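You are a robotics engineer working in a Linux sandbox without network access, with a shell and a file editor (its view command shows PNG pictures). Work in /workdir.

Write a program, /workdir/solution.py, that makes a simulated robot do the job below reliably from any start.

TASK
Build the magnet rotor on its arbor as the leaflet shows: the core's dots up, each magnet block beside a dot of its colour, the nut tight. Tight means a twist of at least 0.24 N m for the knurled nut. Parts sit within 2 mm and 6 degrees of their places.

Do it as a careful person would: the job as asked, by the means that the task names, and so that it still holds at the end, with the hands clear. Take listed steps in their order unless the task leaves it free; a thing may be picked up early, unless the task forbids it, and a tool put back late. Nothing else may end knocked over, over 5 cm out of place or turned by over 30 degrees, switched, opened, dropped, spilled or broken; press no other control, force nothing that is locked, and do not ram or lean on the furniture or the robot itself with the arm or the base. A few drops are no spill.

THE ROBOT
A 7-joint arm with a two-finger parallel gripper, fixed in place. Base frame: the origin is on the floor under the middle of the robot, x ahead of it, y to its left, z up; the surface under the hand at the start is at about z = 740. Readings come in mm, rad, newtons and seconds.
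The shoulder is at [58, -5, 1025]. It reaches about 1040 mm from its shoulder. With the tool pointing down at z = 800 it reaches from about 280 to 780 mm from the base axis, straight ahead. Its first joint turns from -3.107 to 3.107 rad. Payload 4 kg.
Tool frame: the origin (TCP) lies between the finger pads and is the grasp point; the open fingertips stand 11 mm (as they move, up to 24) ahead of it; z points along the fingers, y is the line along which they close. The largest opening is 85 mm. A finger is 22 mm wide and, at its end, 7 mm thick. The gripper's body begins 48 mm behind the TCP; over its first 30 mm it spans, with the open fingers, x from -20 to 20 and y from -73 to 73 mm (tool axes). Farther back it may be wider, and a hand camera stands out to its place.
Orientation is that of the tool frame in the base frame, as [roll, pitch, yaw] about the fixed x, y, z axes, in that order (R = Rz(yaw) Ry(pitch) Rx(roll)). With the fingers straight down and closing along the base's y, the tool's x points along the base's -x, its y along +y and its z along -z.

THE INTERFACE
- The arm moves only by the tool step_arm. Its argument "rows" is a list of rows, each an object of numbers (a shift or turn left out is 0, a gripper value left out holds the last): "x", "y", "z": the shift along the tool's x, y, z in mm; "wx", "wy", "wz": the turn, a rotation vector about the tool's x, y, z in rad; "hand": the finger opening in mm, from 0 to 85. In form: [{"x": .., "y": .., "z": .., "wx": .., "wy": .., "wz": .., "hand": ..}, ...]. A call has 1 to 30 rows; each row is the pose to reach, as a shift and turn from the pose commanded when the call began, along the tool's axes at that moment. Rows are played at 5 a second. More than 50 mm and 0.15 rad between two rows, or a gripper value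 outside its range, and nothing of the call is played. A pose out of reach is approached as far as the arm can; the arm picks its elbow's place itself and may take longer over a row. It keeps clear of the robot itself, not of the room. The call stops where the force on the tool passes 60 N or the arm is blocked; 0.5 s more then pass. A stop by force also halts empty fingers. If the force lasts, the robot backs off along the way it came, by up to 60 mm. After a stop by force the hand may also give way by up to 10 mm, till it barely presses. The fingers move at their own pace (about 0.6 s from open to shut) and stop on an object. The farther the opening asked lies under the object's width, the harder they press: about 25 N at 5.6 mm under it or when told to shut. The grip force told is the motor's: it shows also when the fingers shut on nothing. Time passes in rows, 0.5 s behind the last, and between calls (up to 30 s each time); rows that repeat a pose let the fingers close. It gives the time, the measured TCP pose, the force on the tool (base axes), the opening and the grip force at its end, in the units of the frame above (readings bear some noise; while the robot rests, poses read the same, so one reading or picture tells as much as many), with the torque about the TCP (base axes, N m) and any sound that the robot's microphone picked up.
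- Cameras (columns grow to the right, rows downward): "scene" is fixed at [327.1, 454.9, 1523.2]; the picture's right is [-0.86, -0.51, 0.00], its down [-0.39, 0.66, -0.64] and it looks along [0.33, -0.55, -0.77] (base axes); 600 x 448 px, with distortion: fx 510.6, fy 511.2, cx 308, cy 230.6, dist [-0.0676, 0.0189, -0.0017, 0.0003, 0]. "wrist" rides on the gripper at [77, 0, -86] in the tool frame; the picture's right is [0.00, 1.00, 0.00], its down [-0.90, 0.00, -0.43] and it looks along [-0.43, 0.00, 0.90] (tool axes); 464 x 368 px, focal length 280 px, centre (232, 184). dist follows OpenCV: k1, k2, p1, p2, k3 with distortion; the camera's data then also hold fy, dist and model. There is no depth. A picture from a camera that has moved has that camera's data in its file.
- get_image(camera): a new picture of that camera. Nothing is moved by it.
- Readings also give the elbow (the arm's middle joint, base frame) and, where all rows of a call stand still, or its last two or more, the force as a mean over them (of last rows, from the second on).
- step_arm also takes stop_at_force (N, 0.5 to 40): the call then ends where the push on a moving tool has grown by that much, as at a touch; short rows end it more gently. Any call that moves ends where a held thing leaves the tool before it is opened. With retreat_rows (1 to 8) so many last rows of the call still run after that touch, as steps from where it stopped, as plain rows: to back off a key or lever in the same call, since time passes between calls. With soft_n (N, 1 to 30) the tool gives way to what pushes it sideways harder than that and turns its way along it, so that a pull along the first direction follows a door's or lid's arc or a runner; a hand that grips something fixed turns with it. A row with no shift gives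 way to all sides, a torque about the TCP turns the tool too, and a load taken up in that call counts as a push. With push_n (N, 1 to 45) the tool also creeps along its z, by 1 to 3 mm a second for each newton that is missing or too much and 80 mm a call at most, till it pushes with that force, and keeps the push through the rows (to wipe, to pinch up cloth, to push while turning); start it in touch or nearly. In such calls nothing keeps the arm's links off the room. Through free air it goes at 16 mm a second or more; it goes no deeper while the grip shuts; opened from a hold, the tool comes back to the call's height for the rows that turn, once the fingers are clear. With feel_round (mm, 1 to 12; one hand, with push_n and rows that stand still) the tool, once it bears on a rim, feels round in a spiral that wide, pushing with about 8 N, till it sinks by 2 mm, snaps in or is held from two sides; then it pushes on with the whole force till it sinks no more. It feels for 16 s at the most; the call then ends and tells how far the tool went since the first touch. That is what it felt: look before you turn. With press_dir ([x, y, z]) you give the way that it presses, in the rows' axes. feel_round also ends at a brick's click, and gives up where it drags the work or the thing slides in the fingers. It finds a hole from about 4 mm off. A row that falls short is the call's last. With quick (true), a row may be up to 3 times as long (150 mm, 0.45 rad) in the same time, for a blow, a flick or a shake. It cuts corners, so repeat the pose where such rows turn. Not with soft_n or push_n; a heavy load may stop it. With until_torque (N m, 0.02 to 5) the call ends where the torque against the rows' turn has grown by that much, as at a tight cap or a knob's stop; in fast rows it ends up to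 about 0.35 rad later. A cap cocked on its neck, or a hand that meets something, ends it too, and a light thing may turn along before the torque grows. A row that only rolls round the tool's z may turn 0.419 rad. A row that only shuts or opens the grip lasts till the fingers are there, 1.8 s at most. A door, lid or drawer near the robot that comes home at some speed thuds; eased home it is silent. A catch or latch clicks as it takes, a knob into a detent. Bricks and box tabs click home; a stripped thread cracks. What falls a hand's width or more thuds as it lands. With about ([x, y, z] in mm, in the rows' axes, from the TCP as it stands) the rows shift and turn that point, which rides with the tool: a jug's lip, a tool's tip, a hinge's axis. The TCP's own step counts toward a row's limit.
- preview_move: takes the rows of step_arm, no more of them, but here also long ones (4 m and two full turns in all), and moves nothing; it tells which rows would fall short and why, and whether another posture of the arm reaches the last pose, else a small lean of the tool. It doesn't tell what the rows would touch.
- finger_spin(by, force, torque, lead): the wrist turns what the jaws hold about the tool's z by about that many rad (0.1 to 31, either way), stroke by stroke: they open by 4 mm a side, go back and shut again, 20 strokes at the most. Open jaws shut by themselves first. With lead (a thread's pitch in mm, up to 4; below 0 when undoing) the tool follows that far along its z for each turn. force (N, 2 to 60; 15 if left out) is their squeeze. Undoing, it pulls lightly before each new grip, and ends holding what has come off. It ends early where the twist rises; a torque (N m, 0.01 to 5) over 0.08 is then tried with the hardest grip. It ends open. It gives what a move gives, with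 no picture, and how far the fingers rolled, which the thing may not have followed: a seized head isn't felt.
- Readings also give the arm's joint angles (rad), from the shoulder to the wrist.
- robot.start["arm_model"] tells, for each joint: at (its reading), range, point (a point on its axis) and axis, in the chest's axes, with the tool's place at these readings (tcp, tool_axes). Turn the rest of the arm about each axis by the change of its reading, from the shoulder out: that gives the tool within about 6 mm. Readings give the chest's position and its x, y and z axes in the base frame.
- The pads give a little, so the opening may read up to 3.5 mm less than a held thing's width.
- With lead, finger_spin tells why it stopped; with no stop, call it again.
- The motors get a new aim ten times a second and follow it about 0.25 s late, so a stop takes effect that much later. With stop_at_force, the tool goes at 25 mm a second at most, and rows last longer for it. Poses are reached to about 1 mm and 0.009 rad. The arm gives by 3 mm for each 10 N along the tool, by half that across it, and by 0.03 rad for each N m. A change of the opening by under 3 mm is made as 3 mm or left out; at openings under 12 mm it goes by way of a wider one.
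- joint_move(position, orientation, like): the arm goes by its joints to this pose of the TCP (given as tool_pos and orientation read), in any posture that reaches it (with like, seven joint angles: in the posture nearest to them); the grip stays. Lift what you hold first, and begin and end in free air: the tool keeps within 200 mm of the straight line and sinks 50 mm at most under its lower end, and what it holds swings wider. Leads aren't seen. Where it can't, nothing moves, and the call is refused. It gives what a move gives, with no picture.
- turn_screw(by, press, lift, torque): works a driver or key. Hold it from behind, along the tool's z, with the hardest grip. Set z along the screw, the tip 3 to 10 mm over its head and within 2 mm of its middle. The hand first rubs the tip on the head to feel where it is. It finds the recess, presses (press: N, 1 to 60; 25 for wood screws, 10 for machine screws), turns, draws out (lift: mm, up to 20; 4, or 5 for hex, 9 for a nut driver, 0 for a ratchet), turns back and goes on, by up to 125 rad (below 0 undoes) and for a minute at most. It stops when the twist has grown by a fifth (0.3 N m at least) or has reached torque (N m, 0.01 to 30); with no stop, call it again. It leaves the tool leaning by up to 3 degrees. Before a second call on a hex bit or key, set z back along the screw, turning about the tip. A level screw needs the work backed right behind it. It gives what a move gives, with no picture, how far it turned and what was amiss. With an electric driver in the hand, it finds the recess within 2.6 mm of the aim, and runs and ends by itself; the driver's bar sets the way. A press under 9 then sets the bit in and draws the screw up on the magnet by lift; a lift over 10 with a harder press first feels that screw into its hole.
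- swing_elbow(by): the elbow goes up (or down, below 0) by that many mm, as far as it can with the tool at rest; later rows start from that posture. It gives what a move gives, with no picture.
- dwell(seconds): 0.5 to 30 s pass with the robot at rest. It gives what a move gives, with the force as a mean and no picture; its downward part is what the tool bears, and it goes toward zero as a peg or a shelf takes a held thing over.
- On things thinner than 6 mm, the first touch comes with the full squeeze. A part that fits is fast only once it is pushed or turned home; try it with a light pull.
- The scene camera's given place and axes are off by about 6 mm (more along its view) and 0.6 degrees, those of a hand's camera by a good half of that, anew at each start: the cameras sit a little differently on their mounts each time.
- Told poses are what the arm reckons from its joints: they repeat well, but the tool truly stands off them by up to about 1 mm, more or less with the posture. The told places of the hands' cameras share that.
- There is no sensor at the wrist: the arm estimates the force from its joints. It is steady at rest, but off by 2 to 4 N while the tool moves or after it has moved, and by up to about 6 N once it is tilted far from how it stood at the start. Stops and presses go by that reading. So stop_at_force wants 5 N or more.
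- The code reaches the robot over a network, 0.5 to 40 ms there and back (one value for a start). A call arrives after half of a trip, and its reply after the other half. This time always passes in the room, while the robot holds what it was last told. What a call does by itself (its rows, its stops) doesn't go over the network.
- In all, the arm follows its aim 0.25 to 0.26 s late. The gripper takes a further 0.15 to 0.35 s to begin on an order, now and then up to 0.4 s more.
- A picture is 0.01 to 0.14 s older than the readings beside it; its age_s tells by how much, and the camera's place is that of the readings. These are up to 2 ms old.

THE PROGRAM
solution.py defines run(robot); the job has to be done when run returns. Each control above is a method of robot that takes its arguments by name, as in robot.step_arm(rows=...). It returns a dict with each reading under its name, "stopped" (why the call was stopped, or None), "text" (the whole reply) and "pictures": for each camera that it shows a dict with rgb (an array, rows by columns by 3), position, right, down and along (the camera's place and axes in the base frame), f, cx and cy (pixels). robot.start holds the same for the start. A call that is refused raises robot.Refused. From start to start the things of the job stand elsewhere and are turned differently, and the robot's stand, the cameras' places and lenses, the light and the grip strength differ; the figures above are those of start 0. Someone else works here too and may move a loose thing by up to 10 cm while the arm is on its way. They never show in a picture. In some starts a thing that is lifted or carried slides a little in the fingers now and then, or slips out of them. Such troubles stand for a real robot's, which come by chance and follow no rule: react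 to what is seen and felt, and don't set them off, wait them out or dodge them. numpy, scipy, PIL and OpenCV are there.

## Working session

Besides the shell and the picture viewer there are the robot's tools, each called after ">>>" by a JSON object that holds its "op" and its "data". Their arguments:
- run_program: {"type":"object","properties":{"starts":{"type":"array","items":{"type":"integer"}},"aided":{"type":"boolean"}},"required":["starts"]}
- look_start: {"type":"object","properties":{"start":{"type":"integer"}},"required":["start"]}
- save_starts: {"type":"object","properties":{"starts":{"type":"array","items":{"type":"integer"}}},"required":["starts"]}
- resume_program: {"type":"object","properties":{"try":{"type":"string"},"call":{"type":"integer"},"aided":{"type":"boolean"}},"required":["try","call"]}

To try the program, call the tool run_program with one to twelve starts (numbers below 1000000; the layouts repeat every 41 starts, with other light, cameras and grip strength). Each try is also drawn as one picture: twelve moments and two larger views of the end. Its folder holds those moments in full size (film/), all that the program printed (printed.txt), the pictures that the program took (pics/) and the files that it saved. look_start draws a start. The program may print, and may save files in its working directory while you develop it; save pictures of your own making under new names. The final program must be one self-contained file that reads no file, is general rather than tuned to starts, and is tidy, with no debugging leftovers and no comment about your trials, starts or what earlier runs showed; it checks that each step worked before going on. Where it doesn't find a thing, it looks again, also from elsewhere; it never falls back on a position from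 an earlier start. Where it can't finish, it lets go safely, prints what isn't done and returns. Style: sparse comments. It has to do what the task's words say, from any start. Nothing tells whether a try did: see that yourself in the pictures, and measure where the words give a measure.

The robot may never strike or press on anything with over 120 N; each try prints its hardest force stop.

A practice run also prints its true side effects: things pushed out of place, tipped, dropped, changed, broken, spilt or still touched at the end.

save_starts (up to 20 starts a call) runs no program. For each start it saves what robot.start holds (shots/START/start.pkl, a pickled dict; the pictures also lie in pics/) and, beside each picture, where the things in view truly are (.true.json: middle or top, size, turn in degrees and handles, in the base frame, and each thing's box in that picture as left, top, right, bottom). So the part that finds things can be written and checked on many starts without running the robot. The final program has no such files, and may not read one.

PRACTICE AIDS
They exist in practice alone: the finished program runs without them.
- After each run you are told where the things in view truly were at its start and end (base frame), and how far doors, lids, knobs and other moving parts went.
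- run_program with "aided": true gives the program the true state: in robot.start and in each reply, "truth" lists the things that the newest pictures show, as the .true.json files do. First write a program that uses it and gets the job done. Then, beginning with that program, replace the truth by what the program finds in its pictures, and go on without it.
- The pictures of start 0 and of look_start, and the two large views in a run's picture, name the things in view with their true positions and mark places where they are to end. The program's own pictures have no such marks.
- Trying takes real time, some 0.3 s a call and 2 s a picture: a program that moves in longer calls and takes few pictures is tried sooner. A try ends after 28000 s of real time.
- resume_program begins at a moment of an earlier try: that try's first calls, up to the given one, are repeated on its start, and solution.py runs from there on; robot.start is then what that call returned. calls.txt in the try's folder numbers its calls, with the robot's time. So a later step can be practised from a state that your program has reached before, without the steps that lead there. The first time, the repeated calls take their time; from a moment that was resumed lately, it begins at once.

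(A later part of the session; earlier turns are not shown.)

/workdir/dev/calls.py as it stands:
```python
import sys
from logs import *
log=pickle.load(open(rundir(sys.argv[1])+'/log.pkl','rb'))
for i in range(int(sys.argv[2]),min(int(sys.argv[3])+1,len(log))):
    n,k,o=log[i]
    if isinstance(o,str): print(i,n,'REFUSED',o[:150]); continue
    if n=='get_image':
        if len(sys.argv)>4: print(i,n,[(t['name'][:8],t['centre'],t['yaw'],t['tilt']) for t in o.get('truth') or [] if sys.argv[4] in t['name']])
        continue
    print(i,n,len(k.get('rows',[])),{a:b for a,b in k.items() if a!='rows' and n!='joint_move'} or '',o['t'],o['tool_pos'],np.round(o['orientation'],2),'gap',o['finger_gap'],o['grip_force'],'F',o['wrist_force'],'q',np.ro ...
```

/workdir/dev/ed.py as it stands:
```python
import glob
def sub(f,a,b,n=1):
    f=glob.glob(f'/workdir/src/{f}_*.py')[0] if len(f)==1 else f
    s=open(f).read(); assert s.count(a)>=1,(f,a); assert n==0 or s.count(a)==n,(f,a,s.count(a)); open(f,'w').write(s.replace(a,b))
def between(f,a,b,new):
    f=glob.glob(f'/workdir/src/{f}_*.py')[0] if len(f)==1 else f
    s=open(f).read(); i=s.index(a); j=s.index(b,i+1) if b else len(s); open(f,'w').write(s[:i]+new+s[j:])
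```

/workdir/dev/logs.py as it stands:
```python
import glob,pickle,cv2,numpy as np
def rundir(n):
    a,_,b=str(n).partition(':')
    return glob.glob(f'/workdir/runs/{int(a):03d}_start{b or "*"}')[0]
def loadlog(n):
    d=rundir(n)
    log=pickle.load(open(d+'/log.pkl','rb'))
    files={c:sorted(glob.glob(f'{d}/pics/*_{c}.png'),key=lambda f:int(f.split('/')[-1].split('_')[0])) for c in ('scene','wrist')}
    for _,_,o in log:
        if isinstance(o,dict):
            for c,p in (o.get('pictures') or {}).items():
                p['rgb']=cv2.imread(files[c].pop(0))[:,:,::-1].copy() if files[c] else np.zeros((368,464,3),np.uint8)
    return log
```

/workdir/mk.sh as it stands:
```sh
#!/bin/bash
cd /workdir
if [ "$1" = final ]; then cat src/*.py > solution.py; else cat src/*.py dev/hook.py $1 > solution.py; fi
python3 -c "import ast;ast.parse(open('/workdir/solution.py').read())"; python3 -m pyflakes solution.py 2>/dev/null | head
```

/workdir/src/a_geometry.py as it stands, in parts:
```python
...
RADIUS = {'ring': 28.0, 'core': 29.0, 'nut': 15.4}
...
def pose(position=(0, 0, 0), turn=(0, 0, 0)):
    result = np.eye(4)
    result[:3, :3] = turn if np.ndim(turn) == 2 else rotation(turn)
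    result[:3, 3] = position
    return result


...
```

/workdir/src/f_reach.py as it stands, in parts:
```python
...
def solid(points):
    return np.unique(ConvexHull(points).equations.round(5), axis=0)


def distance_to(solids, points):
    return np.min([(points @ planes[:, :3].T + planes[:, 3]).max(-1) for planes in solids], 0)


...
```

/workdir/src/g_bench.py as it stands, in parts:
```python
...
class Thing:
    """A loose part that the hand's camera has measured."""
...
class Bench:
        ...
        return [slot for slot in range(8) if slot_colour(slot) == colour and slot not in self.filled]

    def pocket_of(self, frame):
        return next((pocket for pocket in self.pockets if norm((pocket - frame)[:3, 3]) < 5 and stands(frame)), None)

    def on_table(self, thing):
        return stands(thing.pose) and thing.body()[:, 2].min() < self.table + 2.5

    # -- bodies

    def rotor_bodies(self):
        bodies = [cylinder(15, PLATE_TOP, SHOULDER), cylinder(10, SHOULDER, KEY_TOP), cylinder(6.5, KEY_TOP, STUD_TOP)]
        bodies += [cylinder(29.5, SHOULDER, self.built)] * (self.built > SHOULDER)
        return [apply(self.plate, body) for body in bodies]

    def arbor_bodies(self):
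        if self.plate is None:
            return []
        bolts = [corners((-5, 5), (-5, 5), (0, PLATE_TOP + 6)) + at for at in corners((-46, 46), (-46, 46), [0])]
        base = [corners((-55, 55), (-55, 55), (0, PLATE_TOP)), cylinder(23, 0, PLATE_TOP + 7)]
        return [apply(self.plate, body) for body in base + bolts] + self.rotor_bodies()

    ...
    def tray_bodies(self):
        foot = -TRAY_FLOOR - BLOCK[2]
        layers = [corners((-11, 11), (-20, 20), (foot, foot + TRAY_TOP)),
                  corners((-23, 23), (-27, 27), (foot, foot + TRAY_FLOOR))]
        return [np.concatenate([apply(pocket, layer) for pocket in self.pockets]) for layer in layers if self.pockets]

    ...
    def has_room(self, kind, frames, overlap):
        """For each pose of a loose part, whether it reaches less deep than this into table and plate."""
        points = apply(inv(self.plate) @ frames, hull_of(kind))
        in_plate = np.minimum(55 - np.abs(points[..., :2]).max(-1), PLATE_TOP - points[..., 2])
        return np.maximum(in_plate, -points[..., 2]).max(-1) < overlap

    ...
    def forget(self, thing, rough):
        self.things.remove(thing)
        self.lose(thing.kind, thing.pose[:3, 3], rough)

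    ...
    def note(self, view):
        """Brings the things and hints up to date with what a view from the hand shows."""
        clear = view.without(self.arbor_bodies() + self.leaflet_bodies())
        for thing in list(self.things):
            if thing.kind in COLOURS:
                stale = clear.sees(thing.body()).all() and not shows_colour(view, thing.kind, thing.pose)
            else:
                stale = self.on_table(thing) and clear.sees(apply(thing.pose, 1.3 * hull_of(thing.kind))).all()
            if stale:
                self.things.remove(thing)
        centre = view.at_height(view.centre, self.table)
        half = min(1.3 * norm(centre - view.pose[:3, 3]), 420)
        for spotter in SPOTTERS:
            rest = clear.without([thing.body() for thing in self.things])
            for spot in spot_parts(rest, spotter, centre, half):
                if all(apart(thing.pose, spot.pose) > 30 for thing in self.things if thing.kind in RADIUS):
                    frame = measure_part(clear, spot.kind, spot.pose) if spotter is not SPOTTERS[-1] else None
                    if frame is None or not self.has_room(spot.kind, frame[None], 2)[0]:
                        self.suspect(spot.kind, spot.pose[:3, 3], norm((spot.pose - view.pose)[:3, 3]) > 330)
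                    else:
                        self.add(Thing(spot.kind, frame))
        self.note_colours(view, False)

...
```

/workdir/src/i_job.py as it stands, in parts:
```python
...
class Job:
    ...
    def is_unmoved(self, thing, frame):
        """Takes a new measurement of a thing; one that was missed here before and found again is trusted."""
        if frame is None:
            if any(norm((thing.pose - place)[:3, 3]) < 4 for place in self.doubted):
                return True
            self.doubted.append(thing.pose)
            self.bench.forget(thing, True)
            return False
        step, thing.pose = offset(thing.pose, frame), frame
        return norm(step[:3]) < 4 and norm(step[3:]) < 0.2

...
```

```bash
cd /workdir/dev; python3 calls.py 15:2 204 226 "end ring" | cut -c1-260; cat pics.py; python3 pics.py 15:2 1 4 204 206 208 210 213 217 221 227; cp ../pics/a.png ../pics/b.png; python3 pics.py 15:6 1 4 190 192 194 196 199 207
```

```text
204 get_image [('end ring', [693.0, 17.0, 749.0], 81.0, 10), ('end ring', [690.0, 100.0, 784.0], -179.0, 0)]
205 step_arm 18  300.7 [691.8, 16.5, 819.4] [-3.14  0.   -1.63] gap 71.3 0.1 F [-1.0, -1.2, 2.2] q [ 0.2  1.   0.3  1.1 -0.3  1.2 -1.5] 
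206 get_image [('end ring', [693.0, 17.0, 749.0], 81.0, 10), ('end ring', [690.0, 100.0, 784.0], -179.0, 0)]
207 step_arm 6  302.5 [691.4, 16.6, 930.4] [-3.14 -0.   -1.13] gap 85.3 0.1 F [-1.5, 0.1, 1.2] q [ 0.1  0.9  0.2  0.9 -0.2  1.4 -1.1] 
208 get_image [('end ring', [693.0, 17.0, 749.0], 81.0, 10), ('end ring', [690.0, 100.0, 784.0], -179.0, 0)]
209 step_arm 6  304.8 [692.8, 17.7, 819.3] [ 3.14 -0.   -1.67] gap 71.3 0.0 F [-1.8, -0.1, 1.8] q [ 0.2  1.   0.3  1.  -0.3  1.2 -1.5] 
210 get_image [('end ring', [693.0, 17.0, 749.0], 81.0, 10), ('end ring', [690.0, 100.0, 784.0], -179.0, 0)]
211 step_arm 3  306.0 [693.1, 17.8, 786.9] [ 3.14  0.   -1.68] gap 71.3 0.1 F [0.6, -0.3, 1.7] q [ 0.2  1.   0.3  1.1 -0.3  1.1 -1.5] 
212 step_arm 6 {'stop_at_force': 9} 307.7 [692.6, 17.9, 762.7] [ 3.14  0.   -1.68] gap 71.3 0.0 F [-0.7, 0.3, 2.0] q [ 0.2  1.1  0.3  1.1 -0.3  1.1 -1.5] 
213 get_image [('end ring', [693.0, 17.0, 749.0], 81.0, 10), ('end ring', [690.0, 100.0, 784.0], -179.0, 0)]
214 step_arm 1  309.5 [692.5, 17.9, 762.8] [ 3.14  0.   -1.68] gap 55.7 42.6 F [-0.9, 0.4, 1.8] q [ 0.2  1.1  0.3  1.1 -0.3  1.1 -1.5] 
215 step_arm 5  311.0 [692.1, 17.5, 779.4] [ 3.14  0.   -1.68] gap 55.7 42.6 F [-1.9, 0.3, -0.2] q [ 0.2  1.   0.3  1.1 -0.3  1.1 -1.5] 
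216 step_arm 17  314.9 [690.6, 99.6, 873.8] [3.14 0.   0.01] gap 55.7 43.1 F [-1.6, 0.0, 0.2] q [ 0.1  0.9 -0.   0.9  0.   1.3 -0.2] 
217 get_image [('end ring', [692.0, 100.0, 860.0], 178.0, 11), ('end ring', [690.0, 100.0, 784.0], -179.0, 0)]
218 step_arm 3  316.1 [685.6, 99.8, 862.1] [-3.13 -0.2   0.03] gap 55.7 41.6 F [-0.2, -0.5, -0.6] q [ 0.2  0.8 -0.   1.3  0.   0.9 -0.2] 
219 step_arm 12 {'stop_at_force': 11} 319.2 [686.2, 99.2, 838.1] [-3.14 -0.2   0.03] gap 55.1 42.3 F [-1.1, -2.8, 1.8] q [ 0.2  0.8 -0.   1.3  0.   0.8 -0.2] stopped in row 12: the force on the tool changed b
220 step_arm 7  321.1 [686.1, 99.1, 870.1] [-3.12 -0.2   0.03] gap 55.1 42.3 F [-2.0, -0.5, -0.3] q [ 0.1  0.8 -0.   1.3  0.   0.9 -0.2] 
221 get_image [('end ring', [690.0, 100.0, 857.0], 179.0, 2), ('end ring', [690.0, 100.0, 784.0], -179.0, 0)]
222 step_arm 2  322.0 [686.1, 99.1, 861.4] [-3.13 -0.2   0.06] gap 55.1 42.5 F [-1.2, -0.8, -0.3] q [ 0.1  0.8 -0.   1.3  0.   0.9 -0.1] 
223 step_arm 11 {'stop_at_force': 11} 324.7 [686.2, 99.0, 838.2] [-3.14 -0.2   0.06] gap 55.1 42.4 F [-3.7, -1.3, 8.6] q [ 0.2  0.8 -0.   1.3  0.   0.8 -0.1] 
224 step_arm 1  326.2 [686.1, 99.0, 838.3] [-3.14 -0.2   0.06] gap 71.6 0.1 F [-0.2, -0.5, 1.1] q [ 0.2  0.8 -0.   1.3  0.   0.8 -0.1] 
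225 step_arm 5  327.7 [686.0, 99.1, 870.6] [-3.12 -0.2   0.06] gap 71.6 0.0 F [0.0, -0.2, 0.2] q [ 0.1  0.8 -0.   1.3  0.   0.9 -0.1] 
226 step_arm 4  329.1 [677.6, 99.7, 903.5] [3.14 0.   0.06] gap 71.6 0.1 F [-0.7, 0.7, 0.5] q [ 0.1  0.9 -0.   1.   0.   1.3 -0.1] 
# usage: pics.py run scale cols idx...   (call numbers of get_image; 'a-b' ranges)
import sys,glob,pickle,cv2,numpy as np
from logs import loadlog
log=loadlog(sys.argv[1])
sc,cols=float(sys.argv[2]),int(sys.argv[3]); ims=[]
for a in sys.argv[4:]:
    lo,hi=(map(int,a.split('-')) if '-' in a else (int(a),int(a)))
    for i in range(lo,min(hi+1,len(log))):
        o=log[i][2]
        if isinstance(o,dict) and o.get('pictures'):
            for c,p in o['pictures'].items():
                im=p['rgb'][:,:,::-1]; im=cv2.resize(np.ascontiguousarray(im),(int(464*sc),int(368*sc)),interpolation=cv2.INTER_AREA if sc<1 else cv2.INTER_CUBIC)
                cv2.putText(im,f'#{i}',(3,14),0,0.5,(0,255,255),1); ims.append(im)
h,w=ims[0].shape[:2]; W=np.zeros(((len(ims)+cols-1)//cols*h,cols*w,3),np.uint8)
for k,i in enumerate(ims): W[(k//cols)*h:(k//cols)*h+h,(k%cols)*w:(k%cols)*w+w]=i
cv2.imwrite('/workdir/pics/a.png',W)
```

View /workdir/pics/b.png

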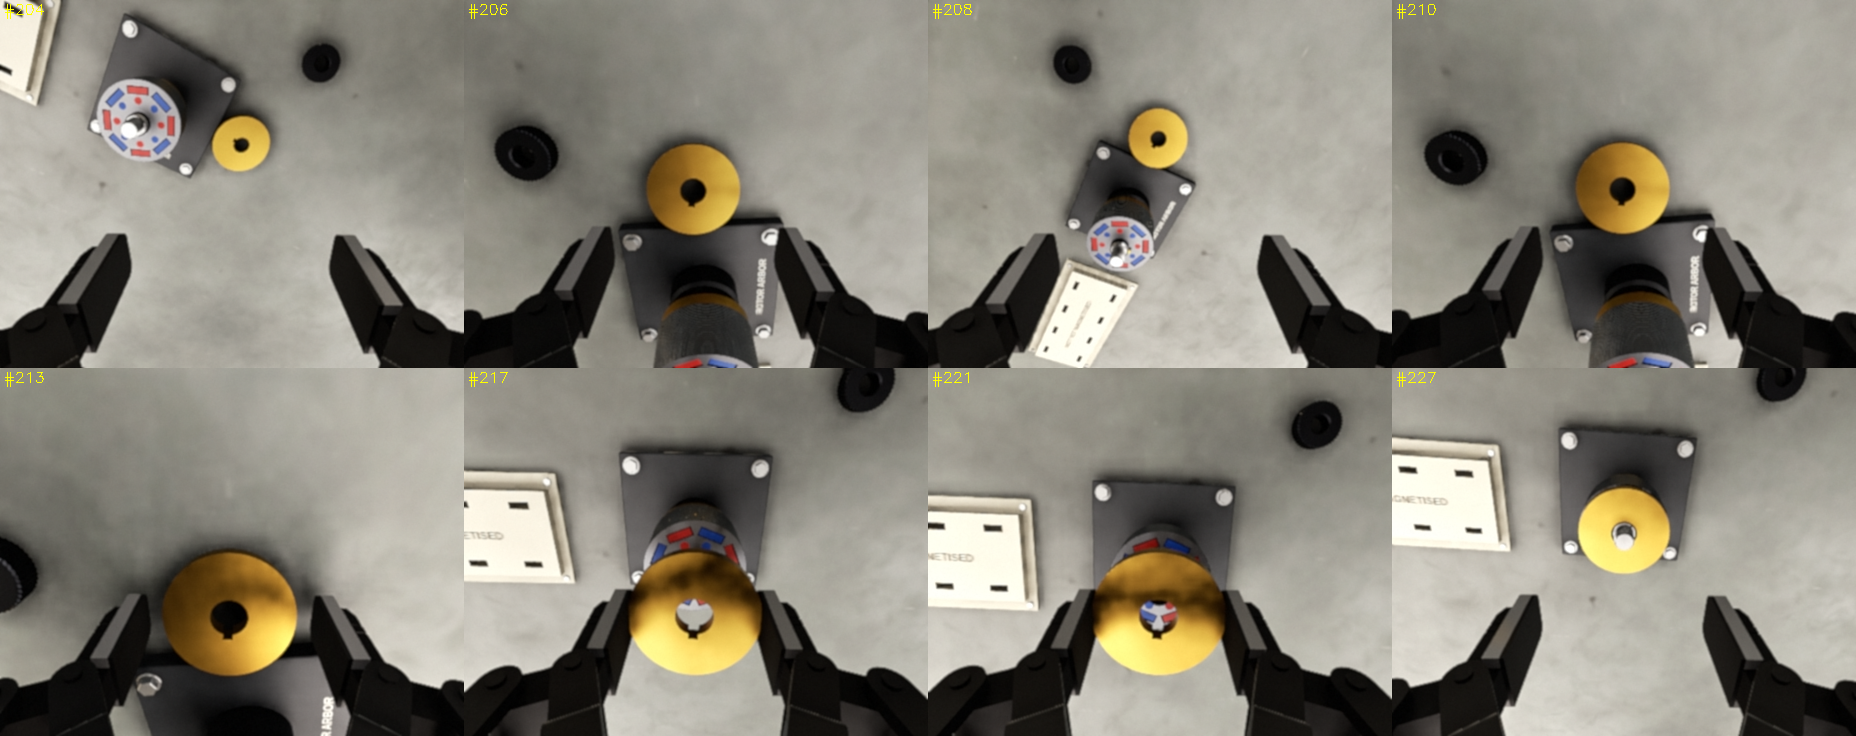

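View /workdir/pics/a.png

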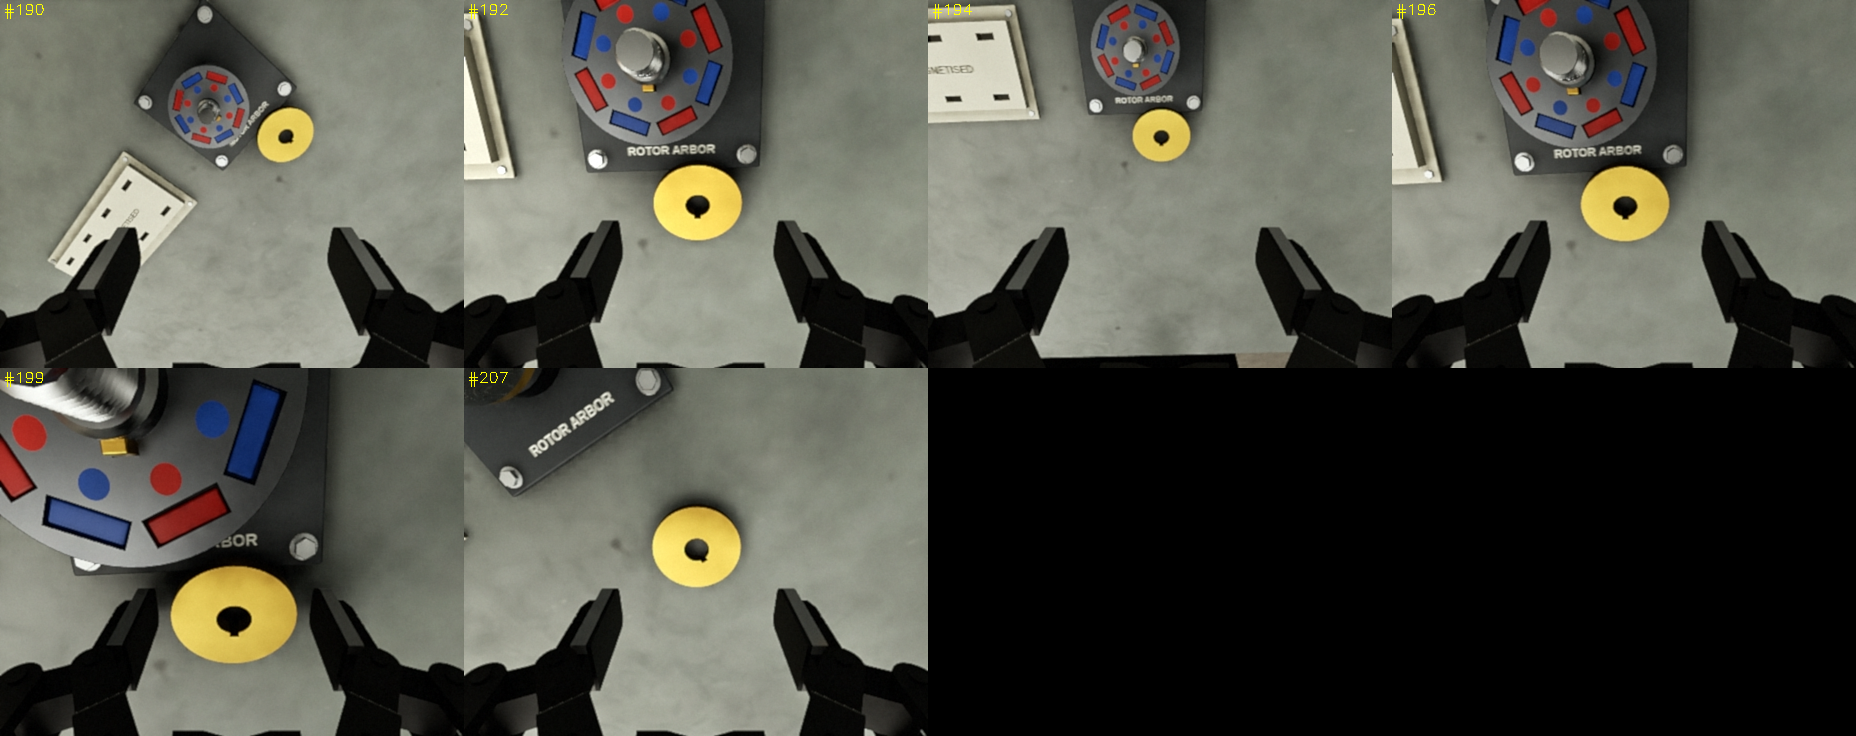

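```bash
cd /workdir/dev; cat > /tmp/e3.py <<'EOF'
import sys; sys.path.insert(0,'/workdir/dev')
from ed import *
sub('g','''    # -- bodies
''','''    def stands_free(self, thing):
        """Whether a ring, core or nut stands on the table, clear of what it could lean on."""
        fixed = [solid(body) for body in self.arbor_bodies() + self.tray_bodies()]
        return self.on_table(thing) and distance_to(fixed, thing.pose[:3, 3]) > RADIUS[thing.kind] + 4

    # -- bodies
''')
sub('g',"stale = self.on_table(thing) and clear","stale = self.stands_free(thing) and clear")
sub('g',"if frame is None or not self.has_room(spot.kind, frame[None], 2)[0]:","if frame is None or not self.stands_free(Thing(spot.kind, frame)):")
sub('i','''        """Takes a new measurement of a thing; one that was missed here before and found again is trusted."""
        if frame is None:
            if any(norm((thing.pose - place)[:3, 3]) < 4 for place in self.doubted):
                return True
            self.doubted.append(thing.pose)
            self.bench.forget(thing, True)
            return False
''','''        """Takes a new measurement of a thing; one that was twice missed here and found again is trusted."""
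        if frame is None:
            misses = sum(norm((thing.pose - place)[:3, 3]) < 10 for place in self.doubted)
            if misses < 2:
                self.doubted.append(thing.pose)
                self.bench.forget(thing, rough=not misses)
            return misses >= 2
''')
EOF
python3 /tmp/e3.py; cd ..; echo "_DROP.update(ring=0.45, core=0.7, red=0.12, blue=0.12, nut=0.6, left=5, seed=1)" > /tmp/drop1.py; ./mk.sh /tmp/drop1.py
```

```text
(no output)
```

>>> {"op": "run_program", "data": {"starts": [6,15,16,17,18,19,20,21,22,23], "aided": true}}

```text
start 6: the program ran to its end; ended at 755 s after 320 calls; force stops 0; side effects: none; picture: runs/017_start6/film.png
truly, at the start (base frame, mm): rotor core middle [665.0, -139.0, 755.0], turned -110.0 degrees; end ring middle [440.0, 97.0, 744.0], turned -146.0 degrees; end ring middle [521.0, -175.0, 744.0], turned -15.0 degrees; magnet block middle [605.0, 268.0, 759.0], turned 0.0 degrees; magnet block middle [655.0, 268.0, 759.0], turned 0.0 degrees; magnet block middle [605.0, 223.0, 759.0], turned 0.0 degrees; magnet block middle [655.0, 223.0, 759.0], turned 0.0 degrees; magnet block middle [605.0, 178.0, 759.0], turned 0.0 degrees; magnet block middle [655.0, 178.0, 759.0], turned 0.0 degrees; magnet block middle [605.0, 133.0, 759.0], turned 0.0 degrees; magnet block middle [655.0, 133.0, 759.0], turned 0.0 degrees; knurled nut middle [738.0, -290.0, 746.0], turned -139.0 degrees
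truly, at the end (base frame, mm): rotor core middle [640.0, 0.0, 803.0], turned 179.0 degrees; end ring middle [640.0, 0.0, 822.0], turned -180.0 degrees; end ring middle [640.0, 0.0, 784.0], turned -178.0 degrees; knurled nut middle [640.0, 0.0, 832.0], turned 43.0 degrees; leaflet middle [956.0, -78.0, 873.0], turned -94.0 degrees
DROP ring #24 <[574.6 -98.6 782.6] y-88.4 t0.3>
DROP ring #38 <[593.7 -71.2 783.5] y-120.4 t0.2>
DROP ring #64 <[572.3 -99.3 789.2] y-89.0 t12.4>
DROP core #93 <[653.5 -76.8 827.9] y-141.6 t0.3>
The rotor is built and its nut is tight.
cpu 28 calls 321 pics 89

start 15: the program ran to its end; ended at 1043 s after 505 calls; force stops 0; side effects: none; picture: runs/017_start15/film.png
truly, at the start (base frame, mm): rotor core middle [730.0, -46.0, 755.0], turned -123.0 degrees; end ring middle [823.0, 12.0, 744.0], turned -169.0 degrees; end ring middle [583.0, 33.0, 744.0], turned 58.0 degrees; magnet block middle [655.0, 367.0, 759.0], turned 0.0 degrees; magnet block middle [705.0, 367.0, 759.0], turned 0.0 degrees; magnet block middle [655.0, 322.0, 759.0], turned 0.0 degrees; magnet block middle [705.0, 322.0, 759.0], turned 0.0 degrees; magnet block middle [655.0, 277.0, 759.0], turned 0.0 degrees; magnet block middle [705.0, 277.0, 759.0], turned 0.0 degrees; magnet block middle [655.0, 232.0, 759.0], turned 0.0 degrees; magnet block middle [705.0, 232.0, 759.0], turned 0.0 degrees; knurled nut middle [803.0, -178.0, 746.0], turned -64.0 degrees
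truly, at the end (base frame, mm): rotor core middle [690.0, 100.0, 803.0], turned -180.0 degrees; end ring middle [690.0, 100.0, 822.0], turned 180.0 degrees; end ring middle [690.0, 100.0, 784.0], turned -179.0 degrees; knurled nut middle [690.0, 100.0, 832.0], turned -87.0 degrees; leaflet middle [1007.0, 140.0, 873.0], turned -85.0 degrees
DROP core #39 <[699.7  67.7 870.6] y-167.8 t0.2>
DROP core #77 <[704.2  57.4 869.6] y-172.8 t0.4>
DROP core #111 <[710.7 -79.8 788.3] y-56.0 t87.7>
DROP core #133 <[752.1 -52.8 785.3] y31.1 t21.7>
DROP core #156 <[763.6 -81.9 788.1] y-86.7 t33.2>
The rotor is built and its nut is tight.
cpu 93 calls 506 pics 154

start 16: the program ran to its end; ended at 709 s after 337 calls; force stops 0; side effects: none; picture: runs/017_start16/film.png
truly, at the start (base frame, mm): rotor core middle [591.0, -137.0, 755.0], turned 5.0 degrees; end ring middle [811.0, -237.0, 744.0], turned -7.0 degrees; end ring middle [527.0, -295.0, 744.0], turned -85.0 degrees; magnet block middle [605.0, 268.0, 759.0], turned 0.0 degrees; magnet block middle [655.0, 268.0, 759.0], turned 0.0 degrees; magnet block middle [605.0, 223.0, 759.0], turned 0.0 degrees; magnet block middle [655.0, 223.0, 759.0], turned 0.0 degrees; magnet block middle [605.0, 178.0, 759.0], turned 0.0 degrees; magnet block middle [655.0, 178.0, 759.0], turned 0.0 degrees; magnet block middle [605.0, 133.0, 759.0], turned 0.0 degrees; magnet block middle [655.0, 133.0, 759.0], turned 0.0 degrees; knurled nut middle [617.0, -272.0, 746.0], turned -121.0 degrees
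truly, at the end (base frame, mm): rotor core middle [640.0, 0.0, 803.0], turned -180.0 degrees; end ring middle [640.0, 0.0, 784.0], turned -179.0 degrees; end ring middle [640.0, 0.0, 822.0], turned -179.0 degrees; knurled nut middle [640.0, 0.0, 832.0], turned 73.0 degrees; leaflet middle [862.0, 67.0, 873.0], turned -107.0 degrees
DROP ring #26 <[ 811.4 -236.5  771.4] y-6.1 t0.1>
DROP ring #51 <[647.6 -22.8 860.5] y-166.2 t0.1>
DROP core #133 <[618.7 -61.9 829.2] y100.3 t0.3>
DROP core #160 <[ 632.2 -133.   790.5] y5.1 t39.3>
The rotor is built and its nut is tight.
cpu 44 calls 338 pics 99

start 17: the program ran to its end; ended at 632 s after 317 calls; force stops 0; side effects: none; picture: runs/017_start17/film.png
truly, at the start (base frame, mm): rotor core middle [640.0, -225.0, 755.0], turned -87.0 degrees; end ring middle [551.0, 30.0, 744.0], turned 120.0 degrees; end ring middle [546.0, -364.0, 744.0], turned 117.0 degrees; magnet block middle [655.0, 167.0, 759.0], turned 0.0 degrees; magnet block middle [705.0, 167.0, 759.0], turned 0.0 degrees; magnet block middle [655.0, 122.0, 759.0], turned 0.0 degrees; magnet block middle [705.0, 122.0, 759.0], turned 0.0 degrees; magnet block middle [655.0, 77.0, 759.0], turned 0.0 degrees; magnet block middle [705.0, 77.0, 759.0], turned 0.0 degrees; magnet block middle [655.0, 32.0, 759.0], turned 0.0 degrees; magnet block middle [705.0, 32.0, 759.0], turned 0.0 degrees; knurled nut middle [756.0, -378.0, 746.0], turned 18.0 degrees
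truly, at the end (base frame, mm): rotor core middle [690.0, -100.0, 803.0], turned -180.0 degrees; end ring middle [690.0, -100.0, 784.0], turned 179.0 degrees; end ring middle [690.0, -100.0, 822.0], turned 179.0 degrees; knurled nut middle [690.0, -100.0, 832.0], turned 34.0 degrees; leaflet middle [996.0, -143.0, 873.0], turned -89.0 degrees
DROP ring #24 <[632.5 -46.5 781.3] y155.2 t0.1>
DROP ring #64 <[638.4 -86.1 859.8] y137.3 t0.4>
DROP core #96 <[ 640.5 -225.2  774.4] y-87.2 t0.1>
DROP core #114 <[ 734.3 -206.6  775.2] y-93.6 t0.1>
DROP core #128 <[ 727.  -197.5  779.2] y-103.5 t0.1>
The rotor is built and its nut is tight.
cpu 22 calls 318 pics 85

start 18: the program ran to its end; ended at 689 s after 321 calls; force stops 0; side effects: none; picture: runs/017_start18/film.png
truly, at the start (base frame, mm): rotor core middle [711.0, -93.0, 755.0], turned -125.0 degrees; end ring middle [509.0, 89.0, 744.0], turned -21.0 degrees; end ring middle [435.0, -98.0, 744.0], turned 85.0 degrees; magnet block middle [605.0, 317.0, 759.0], turned 0.0 degrees; magnet block middle [655.0, 317.0, 759.0], turned 0.0 degrees; magnet block middle [605.0, 272.0, 759.0], turned 0.0 degrees; magnet block middle [655.0, 272.0, 759.0], turned 0.0 degrees; magnet block middle [605.0, 227.0, 759.0], turned 0.0 degrees; magnet block middle [655.0, 227.0, 759.0], turned 0.0 degrees; magnet block middle [605.0, 182.0, 759.0], turned 0.0 degrees; magnet block middle [655.0, 182.0, 759.0], turned 0.0 degrees; knurled nut middle [735.0, -200.0, 746.0], turned 51.0 degrees
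truly, at the end (base frame, mm): rotor core middle [640.0, 50.0, 803.0], turned 179.0 degrees; end ring middle [640.0, 50.0, 784.0], turned 180.0 degrees; end ring middle [640.0, 50.0, 822.0], turned -179.0 degrees; knurled nut middle [640.0, 50.0, 832.0], turned -127.0 degrees; leaflet middle [918.0, 31.0, 873.0], turned -97.0 degrees
DROP ring #24 <[592.5  64.  859.5] y-123.7 t0.2>
DROP core #60 <[640.4 -39.3 811.7] y-143.2 t0.3>
DROP core #78 <[640.4   3.4 871.2] y-168.1 t0.3>
DROP core #116 <[658.  -90.5 792. ] y122.1 t56.4>
DROP blue #235 <[644.1 130.8 784.2] y41.1 t0.1>
The rotor is built and its nut is tight.
cpu 29 calls 322 pics 90

start 19: the program ran to its end; ended at 539 s after 355 calls; force stops 0; side effects: wr nut on the floor; picture: runs/017_start19/film.png
truly, at the start (base frame, mm): rotor core middle [649.0, -184.0, 755.0], turned 44.0 degrees; end ring middle [376.0, -131.0, 744.0], turned -149.0 degrees; end ring middle [756.0, 33.0, 744.0], turned 180.0 degrees; magnet block middle [605.0, 267.0, 759.0], turned 0.0 degrees; magnet block middle [655.0, 267.0, 759.0], turned 0.0 degrees; magnet block middle [605.0, 222.0, 759.0], turned 0.0 degrees; magnet block middle [655.0, 222.0, 759.0], turned 0.0 degrees; magnet block middle [605.0, 177.0, 759.0], turned 0.0 degrees; magnet block middle [655.0, 177.0, 759.0], turned 0.0 degrees; magnet block middle [605.0, 132.0, 759.0], turned 0.0 degrees; magnet block middle [655.0, 132.0, 759.0], turned 0.0 degrees; knurled nut middle [656.0, -303.0, 746.0], turned -154.0 degrees
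truly, at the end (base frame, mm): rotor core middle [640.0, 0.0, 803.0], turned -179.0 degrees; end ring middle [640.0, 0.0, 822.0], turned 179.0 degrees; end ring middle [640.0, 0.0, 784.0], turned 178.0 degrees; leaflet middle [928.0, 76.0, 873.0], turned -89.0 degrees
DROP nut #256 <[ 655.6 -302.9  766.9] y0.0 t0.2>
DROP nut #270 <[640.1 -24.3 863. ] y27.4 t0.1>
Stopped: no nut was found. Not done: nut.
cpu 52 calls 356 pics 117

start 20: the program ran to its end; ended at 715 s after 355 calls; force stops 0; side effects: none; picture: runs/017_start20/film.png
truly, at the start (base frame, mm): rotor core middle [548.0, -464.0, 755.0], turned 150.0 degrees; end ring middle [708.0, -367.0, 744.0], turned -138.0 degrees; end ring middle [513.0, -147.0, 744.0], turned -177.0 degrees; magnet block middle [605.0, 17.0, 759.0], turned 0.0 degrees; magnet block middle [655.0, 17.0, 759.0], turned 0.0 degrees; magnet block middle [605.0, -28.0, 759.0], turned 0.0 degrees; magnet block middle [655.0, -28.0, 759.0], turned 0.0 degrees; magnet block middle [605.0, -73.0, 759.0], turned 0.0 degrees; magnet block middle [655.0, -73.0, 759.0], turned 0.0 degrees; magnet block middle [605.0, -118.0, 759.0], turned 0.0 degrees; magnet block middle [655.0, -118.0, 759.0], turned 0.0 degrees; knurled nut middle [742.0, -494.0, 746.0], turned 77.0 degrees
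truly, at the end (base frame, mm): rotor core middle [640.0, -250.0, 803.0], turned 179.0 degrees; end ring middle [640.0, -250.0, 784.0], turned -179.0 degrees; end ring middle [640.0, -250.0, 822.0], turned -180.0 degrees; knurled nut middle [640.0, -250.0, 832.0], turned 71.0 degrees; leaflet middle [937.0, -277.0, 873.0], turned -80.0 degrees
DROP ring #35 <[ 640.6 -330.1  800.7] y-147.3 t0.3>
DROP ring #53 <[ 642.  -297.3  859.3] y-168.6 t0.4>
DROP core #86 <[ 601.3 -339.6  797.2] y167.2 t0.2>
DROP core #104 <[ 617.2 -347.   788.7] y164.8 t0.1>
DROP core #132 <[ 639.9 -258.3  871.4] y174.3 t0.1>
The rotor is built and its nut is tight.
cpu 29 calls 356 pics 98

start 21: the program ran to its end; ended at 727 s after 352 calls; force stops 0; side effects: none; picture: runs/017_start21/film.png
truly, at the start (base frame, mm): rotor core middle [559.0, 405.0, 755.0], turned -32.0 degrees; end ring middle [671.0, 362.0, 744.0], turned -4.0 degrees; end ring middle [539.0, 267.0, 744.0], turned -102.0 degrees; magnet block middle [695.0, -17.0, 759.0], turned -180.0 degrees; magnet block middle [645.0, -17.0, 759.0], turned -180.0 degrees; magnet block middle [695.0, 28.0, 759.0], turned -180.0 degrees; magnet block middle [645.0, 28.0, 759.0], turned -180.0 degrees; magnet block middle [695.0, 73.0, 759.0], turned -180.0 degrees; magnet block middle [645.0, 73.0, 759.0], turned -180.0 degrees; magnet block middle [695.0, 118.0, 759.0], turned -180.0 degrees; magnet block middle [645.0, 118.0, 759.0], turned -180.0 degrees; knurled nut middle [663.0, 437.0, 746.0], turned -153.0 degrees
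truly, at the end (base frame, mm): rotor core middle [660.0, 250.0, 803.0], turned 0.0 degrees; end ring middle [660.0, 250.0, 822.0], turned 1.0 degrees; end ring middle [660.0, 250.0, 784.0], turned 0.0 degrees; knurled nut middle [660.0, 250.0, 832.0], turned 71.0 degrees; leaflet middle [367.0, 269.0, 873.0], turned 105.0 degrees
DROP ring #24 <[629.4 388.  787.8] y-8.3 t0.5>
DROP core #77 <[633.5 290.2 870.5] y-8.2 t0.2>
DROP core #105 <[522.7 433.3 793.7] y-62.3 t57.5>
DROP core #127 <[538.2 328.5 792.1] y-176.2 t79.5>
DROP nut #302 <[656.7 273.5 862. ] y3.7 t0.2>
The rotor is built and its nut is tight.
cpu 43 calls 353 pics 100

start 22: the program ran to its end; ended at 741 s after 365 calls; force stops 0; side effects: none; picture: runs/017_start22/film.png
truly, at the start (base frame, mm): rotor core middle [758.0, -36.0, 755.0], turned -107.0 degrees; end ring middle [648.0, 11.0, 744.0], turned -138.0 degrees; end ring middle [400.0, -54.0, 744.0], turned 82.0 degrees; magnet block middle [605.0, 417.0, 759.0], turned 0.0 degrees; magnet block middle [655.0, 417.0, 759.0], turned 0.0 degrees; magnet block middle [605.0, 372.0, 759.0], turned 0.0 degrees; magnet block middle [655.0, 372.0, 759.0], turned 0.0 degrees; magnet block middle [605.0, 327.0, 759.0], turned 0.0 degrees; magnet block middle [655.0, 327.0, 759.0], turned 0.0 degrees; magnet block middle [605.0, 282.0, 759.0], turned 0.0 degrees; magnet block middle [655.0, 282.0, 759.0], turned 0.0 degrees; knurled nut middle [845.0, -53.0, 746.0], turned 69.0 degrees; leaflet middle [903.0, 239.0, 873.0], turned -81.0 degrees
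truly, at the end (base frame, mm): rotor core middle [640.0, 150.0, 803.0], turned 180.0 degrees; end ring middle [640.0, 150.0, 784.0], turned 178.0 degrees; end ring middle [640.0, 150.0, 822.0], turned -180.0 degrees; knurled nut middle [640.0, 150.0, 832.0], turned 60.0 degrees; leaflet middle [903.0, 239.0, 873.0], turned -81.0 degrees
DROP core #41 <[710.5  37.  776.1] y-136.4 t0.2>
DROP core #55 <[669.9 105.9 863.9] y-162.3 t0.4>
DROP core #81 <[717.3  20.1 791.5] y-25.4 t55.6>
DROP core #139 <[674.   89.9 832.9] y-145.2 t0.1>
DROP core #164 <[709.6  -3.8 789.4] y168.4 t88.8>
The rotor is built and its nut is tight.
cpu 39 calls 366 pics 103

start 23: the program ran to its end; ended at 861 s after 313 calls; force stops 0; side effects: none; picture: runs/017_start23/film.png
truly, at the start (base frame, mm): rotor core middle [708.0, -96.0, 755.0], turned -77.0 degrees; end ring middle [548.0, -49.0, 744.0], turned 79.0 degrees; end ring middle [503.0, -187.0, 744.0], turned -140.0 degrees; magnet block middle [605.0, 317.0, 759.0], turned 0.0 degrees; magnet block middle [655.0, 317.0, 759.0], turned 0.0 degrees; magnet block middle [605.0, 272.0, 759.0], turned 0.0 degrees; magnet block middle [655.0, 272.0, 759.0], turned 0.0 degrees; magnet block middle [605.0, 227.0, 759.0], turned 0.0 degrees; magnet block middle [655.0, 227.0, 759.0], turned 0.0 degrees; magnet block middle [605.0, 182.0, 759.0], turned 0.0 degrees; magnet block middle [655.0, 182.0, 759.0], turned 0.0 degrees; knurled nut middle [775.0, -254.0, 746.0], turned 83.0 degrees
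truly, at the end (base frame, mm): rotor core middle [640.0, 50.0, 803.0], turned -180.0 degrees; end ring middle [640.0, 50.0, 784.0], turned -180.0 degrees; end ring middle [640.0, 50.0, 822.0], turned 179.0 degrees; knurled nut middle [640.0, 50.0, 832.0], turned 104.0 degrees; leaflet middle [905.0, 103.0, 873.0], turned -99.0 degrees
DROP ring #24 <[629.1  37.7 858.5] y167.1 t0.2>
The rotor is built and its nut is tight.
cpu 26 calls 314 pics 85
```

```bash
cd /workdir; ls runs | tail -12; for s in 6 15 16 17 18 19 20 21 22 23; do echo "--- $s"; grep -E "TROUBLE|locate|REFUSED|STOP|SOUND" runs/017_start$s/trace.txt | grep -v "finger_spin STOP the twist" | cut -c1-170 | sed 's/; the commanded pose is now the measured one//'; done
```

```text
015_start8
016_start10
017_start15
017_start16
017_start17
017_start18
017_start19
017_start20
017_start21
017_start22
017_start23
017_start6
--- 6
   #55 87s locate  -> <[596.5 -71.3 752.9] y-118.8 t17.9>
!! #65 104s lay_down  TROUBLE the end ring left the fingers
   #109 167s locate  -> <[649.9 -71.3 762.2] y-139.8 t14.2>
   #128 step_arm STOP stopped in row 7: the held thing left the tool [650.8, -69.0, 863.2] 0.0
   #193 step_arm STOP stopped in row 3: it sank and bears again, or is held from two sides [648.1, -21.6, 842.7] 13.9
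   #209 step_arm STOP stopped in row 3: it sank and bears again, or is held from two sides [631.6, 20.6, 842.5] 13.9
--- 15
   #55 92s locate  -> <[797.5 -96.7 754.3] y-5.9 t0.1>
   #93 146s locate  -> None
   #101 162s locate  -> <[709.9 -73.  753.8] y-179.9 t0.7>
!! #112 192s lay_down  TROUBLE the core left the fingers
   #124 208s locate  -> <[751.8 -38.5 753.9] y26.6 t0.5>
!! #134 228s lay_down  TROUBLE the core left the fingers
   #146 242s locate  -> <[766.1 -82.  753.7] y-127.8 t0.1>
!! #157 268s lay_down  TROUBLE the core left the fingers
   #169 283s locate  -> <[796.1 -81.5 754. ] y27.2 t0.2>
   #194 336s locate  -> <[758.5 -83.6 767.7] y-22.9 t89.9>
   #207 364s locate  -> <[759.8 -84.  768.1] y-23.2 t90.0>
   #220 392s locate  -> <[760.8 -84.4 768.1] y-24.0 t90.0>
   #233 420s locate  -> <[761.9 -85.  768.2] y-25.2 t89.9>
   #246 448s locate  -> <[763.2 -85.5 767.7] y-26.6 t90.0>
   #259 476s locate  -> <[763.9 -85.8 768. ] y-27.2 t90.0>
   #272 504s locate  -> <[765.1 -86.4 768.1] y-29.1 t90.0>
   #285 531s locate  -> <[766.4 -87.  767.7] y-30.2 t89.9>
   #370 step_arm STOP stopped in row 3: it sank and bears again, or is held from two sides [680.9, 120.1, 841.5] 13.9
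   #468 step_arm STOP stopped in row 5: the held thing left the tool [752.1, -140.6, 783.4] 0.0
!! #468 803s lay_down  TROUBLE the nut left the fingers
--- 16
!! #27 48s lay_down  TROUBLE the end ring left the fingers
   #68 106s locate  -> None
   #76 123s locate  -> None
   #84 139s locate  -> <[ 716.7 -103.   763. ] y157.0 t46.4>
   #96 157s locate  -> <[ 714.1 -102.4  766.1] y-177.0 t55.8>
   #150 246s locate  -> <[653.7 -87.4 770.2] y-175.3 t90.0>
!! #161 271s lay_down  TROUBLE the core left the fingers
--- 17
   #41 65s locate  -> <[643.8 -62.1 759.1] y-102.4 t7.7>
   #64 SOUND {'heard': 'thud'}
   #220 step_arm STOP stopped in row 3: it sank and bears again, or is held from two sides [711.3, -108.5, 842.7] 14.0
--- 18
   #94 138s locate  -> <[631.8 -75.1 755.1] y26.4 t0.5>
!! #117 189s lay_down  TROUBLE the core left the fingers
   #252 367s locate  -> <[642.7 119.2 755.8] y47.2 t0.8>
--- 19
   #98 step_arm STOP stopped in row 8: the held thing left the tool [622.3, 118.5, 811.3] 0.0
   #110 165s locate  -> <[606.5 178.2 761.2] y161.0 t88.5>
   #119 step_arm STOP stopped in row 18: the held thing left the tool [477.1, -5.0, 792.1] 0.0
!! #119 190s lay_down  TROUBLE the red block left the fingers
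   #131 207s locate  -> <[512.   53.  744.7] y-81.2 t89.3>
   #211 step_arm STOP stopped in row 3: it sank and bears again, or is held from two sides [647.0, 20.1, 842.5] 14.0
   #270 SOUND {'heard': 'thud'}
   #272 SOUND {'heard': 'thud, thud'}
   #286 435s locate  -> None
   #297 456s locate  -> None
!! #325 499s choose nut TROUBLE no nut was found
!! #354 537s choose nut TROUBLE no nut was found
--- 20
   #121 173s locate  -> <[ 638.2 -338.3  755. ] y31.5 t0.2>
   #148 210s locate  -> <[ 653.1 -346.1  755.3] y27.1 t0.1>
   #351 finger_spin STOP it turns too hard, or the strokes slip, at about 0.37 N m [639.8, -250.7, 853.1] 48.1
--- 21
!! #25 47s lay_down  TROUBLE the end ring left the fingers
   #37 62s locate  -> <[612.1 408.7 758.9] y-1.4 t32.8>
   #43 step_arm STOP stopped in row 1: the held thing left the tool [618.5, 410.5, 780.4] 0.0
   #53 89s locate  -> <[611.7 424.7 744.4] y-1.9 t1.2>
   #93 154s locate  -> <[656.7 349.9 755.1] y26.2 t0.3>
   #102 step_arm STOP stopped in row 10: the arm was blocked (forearm on something outside) [559.1, 318.1, 804.7] 57.6
!! #102 177s lay_down  TROUBLE the arm did not get there (stopped in row 10: the arm was blocked (forearm on something outside); the commanded pose is now the measured on
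!! #106 188s lay_down  TROUBLE the core left the fingers
   #118 204s locate  -> <[525.3 466.7 755. ] y130.1 t0.4>
!! #128 225s lay_down  TROUBLE the core left the fingers
   #318 481s locate  -> <[666.4 252.9 840.5] y-0.3 t38.3>
--- 22
   #71 110s locate  -> <[711.7  29.6 755.4] y-78.3 t0.1>
!! #82 136s lay_down  TROUBLE the core left the fingers
   #94 152s locate  -> <[723.1  46.1 755.4] y-129.2 t0.2>
   #117 194s locate  -> <[711.    8.7 769.8] y-179.5 t89.9>
   #155 255s locate  -> <[712.   -4.1 769.4] y146.3 t89.9>
!! #165 274s lay_down  TROUBLE the core left the fingers
   #196 step_arm STOP stopped in row 3: it sank and bears again, or is held from two sides [659.9, 157.3, 842.7] 14.0
   #313 step_arm STOP stopped in row 8: the held thing left the tool [509.7, 39.4, 782.7] 0.0
--- 23
   #138 step_arm STOP stopped in row 9: the held thing left the tool [637.3, 76.0, 898.5] 0.0
   #153 226s locate  -> <[641.  100.4 765. ] y-13.7 t0.7>
   #187 step_arm STOP stopped in row 8: the held thing left the tool [639.7, 99.7, 882.6] 0.0
   #202 302s locate  -> <[647.3 139.5 748.3] y166.5 t87.7>
```

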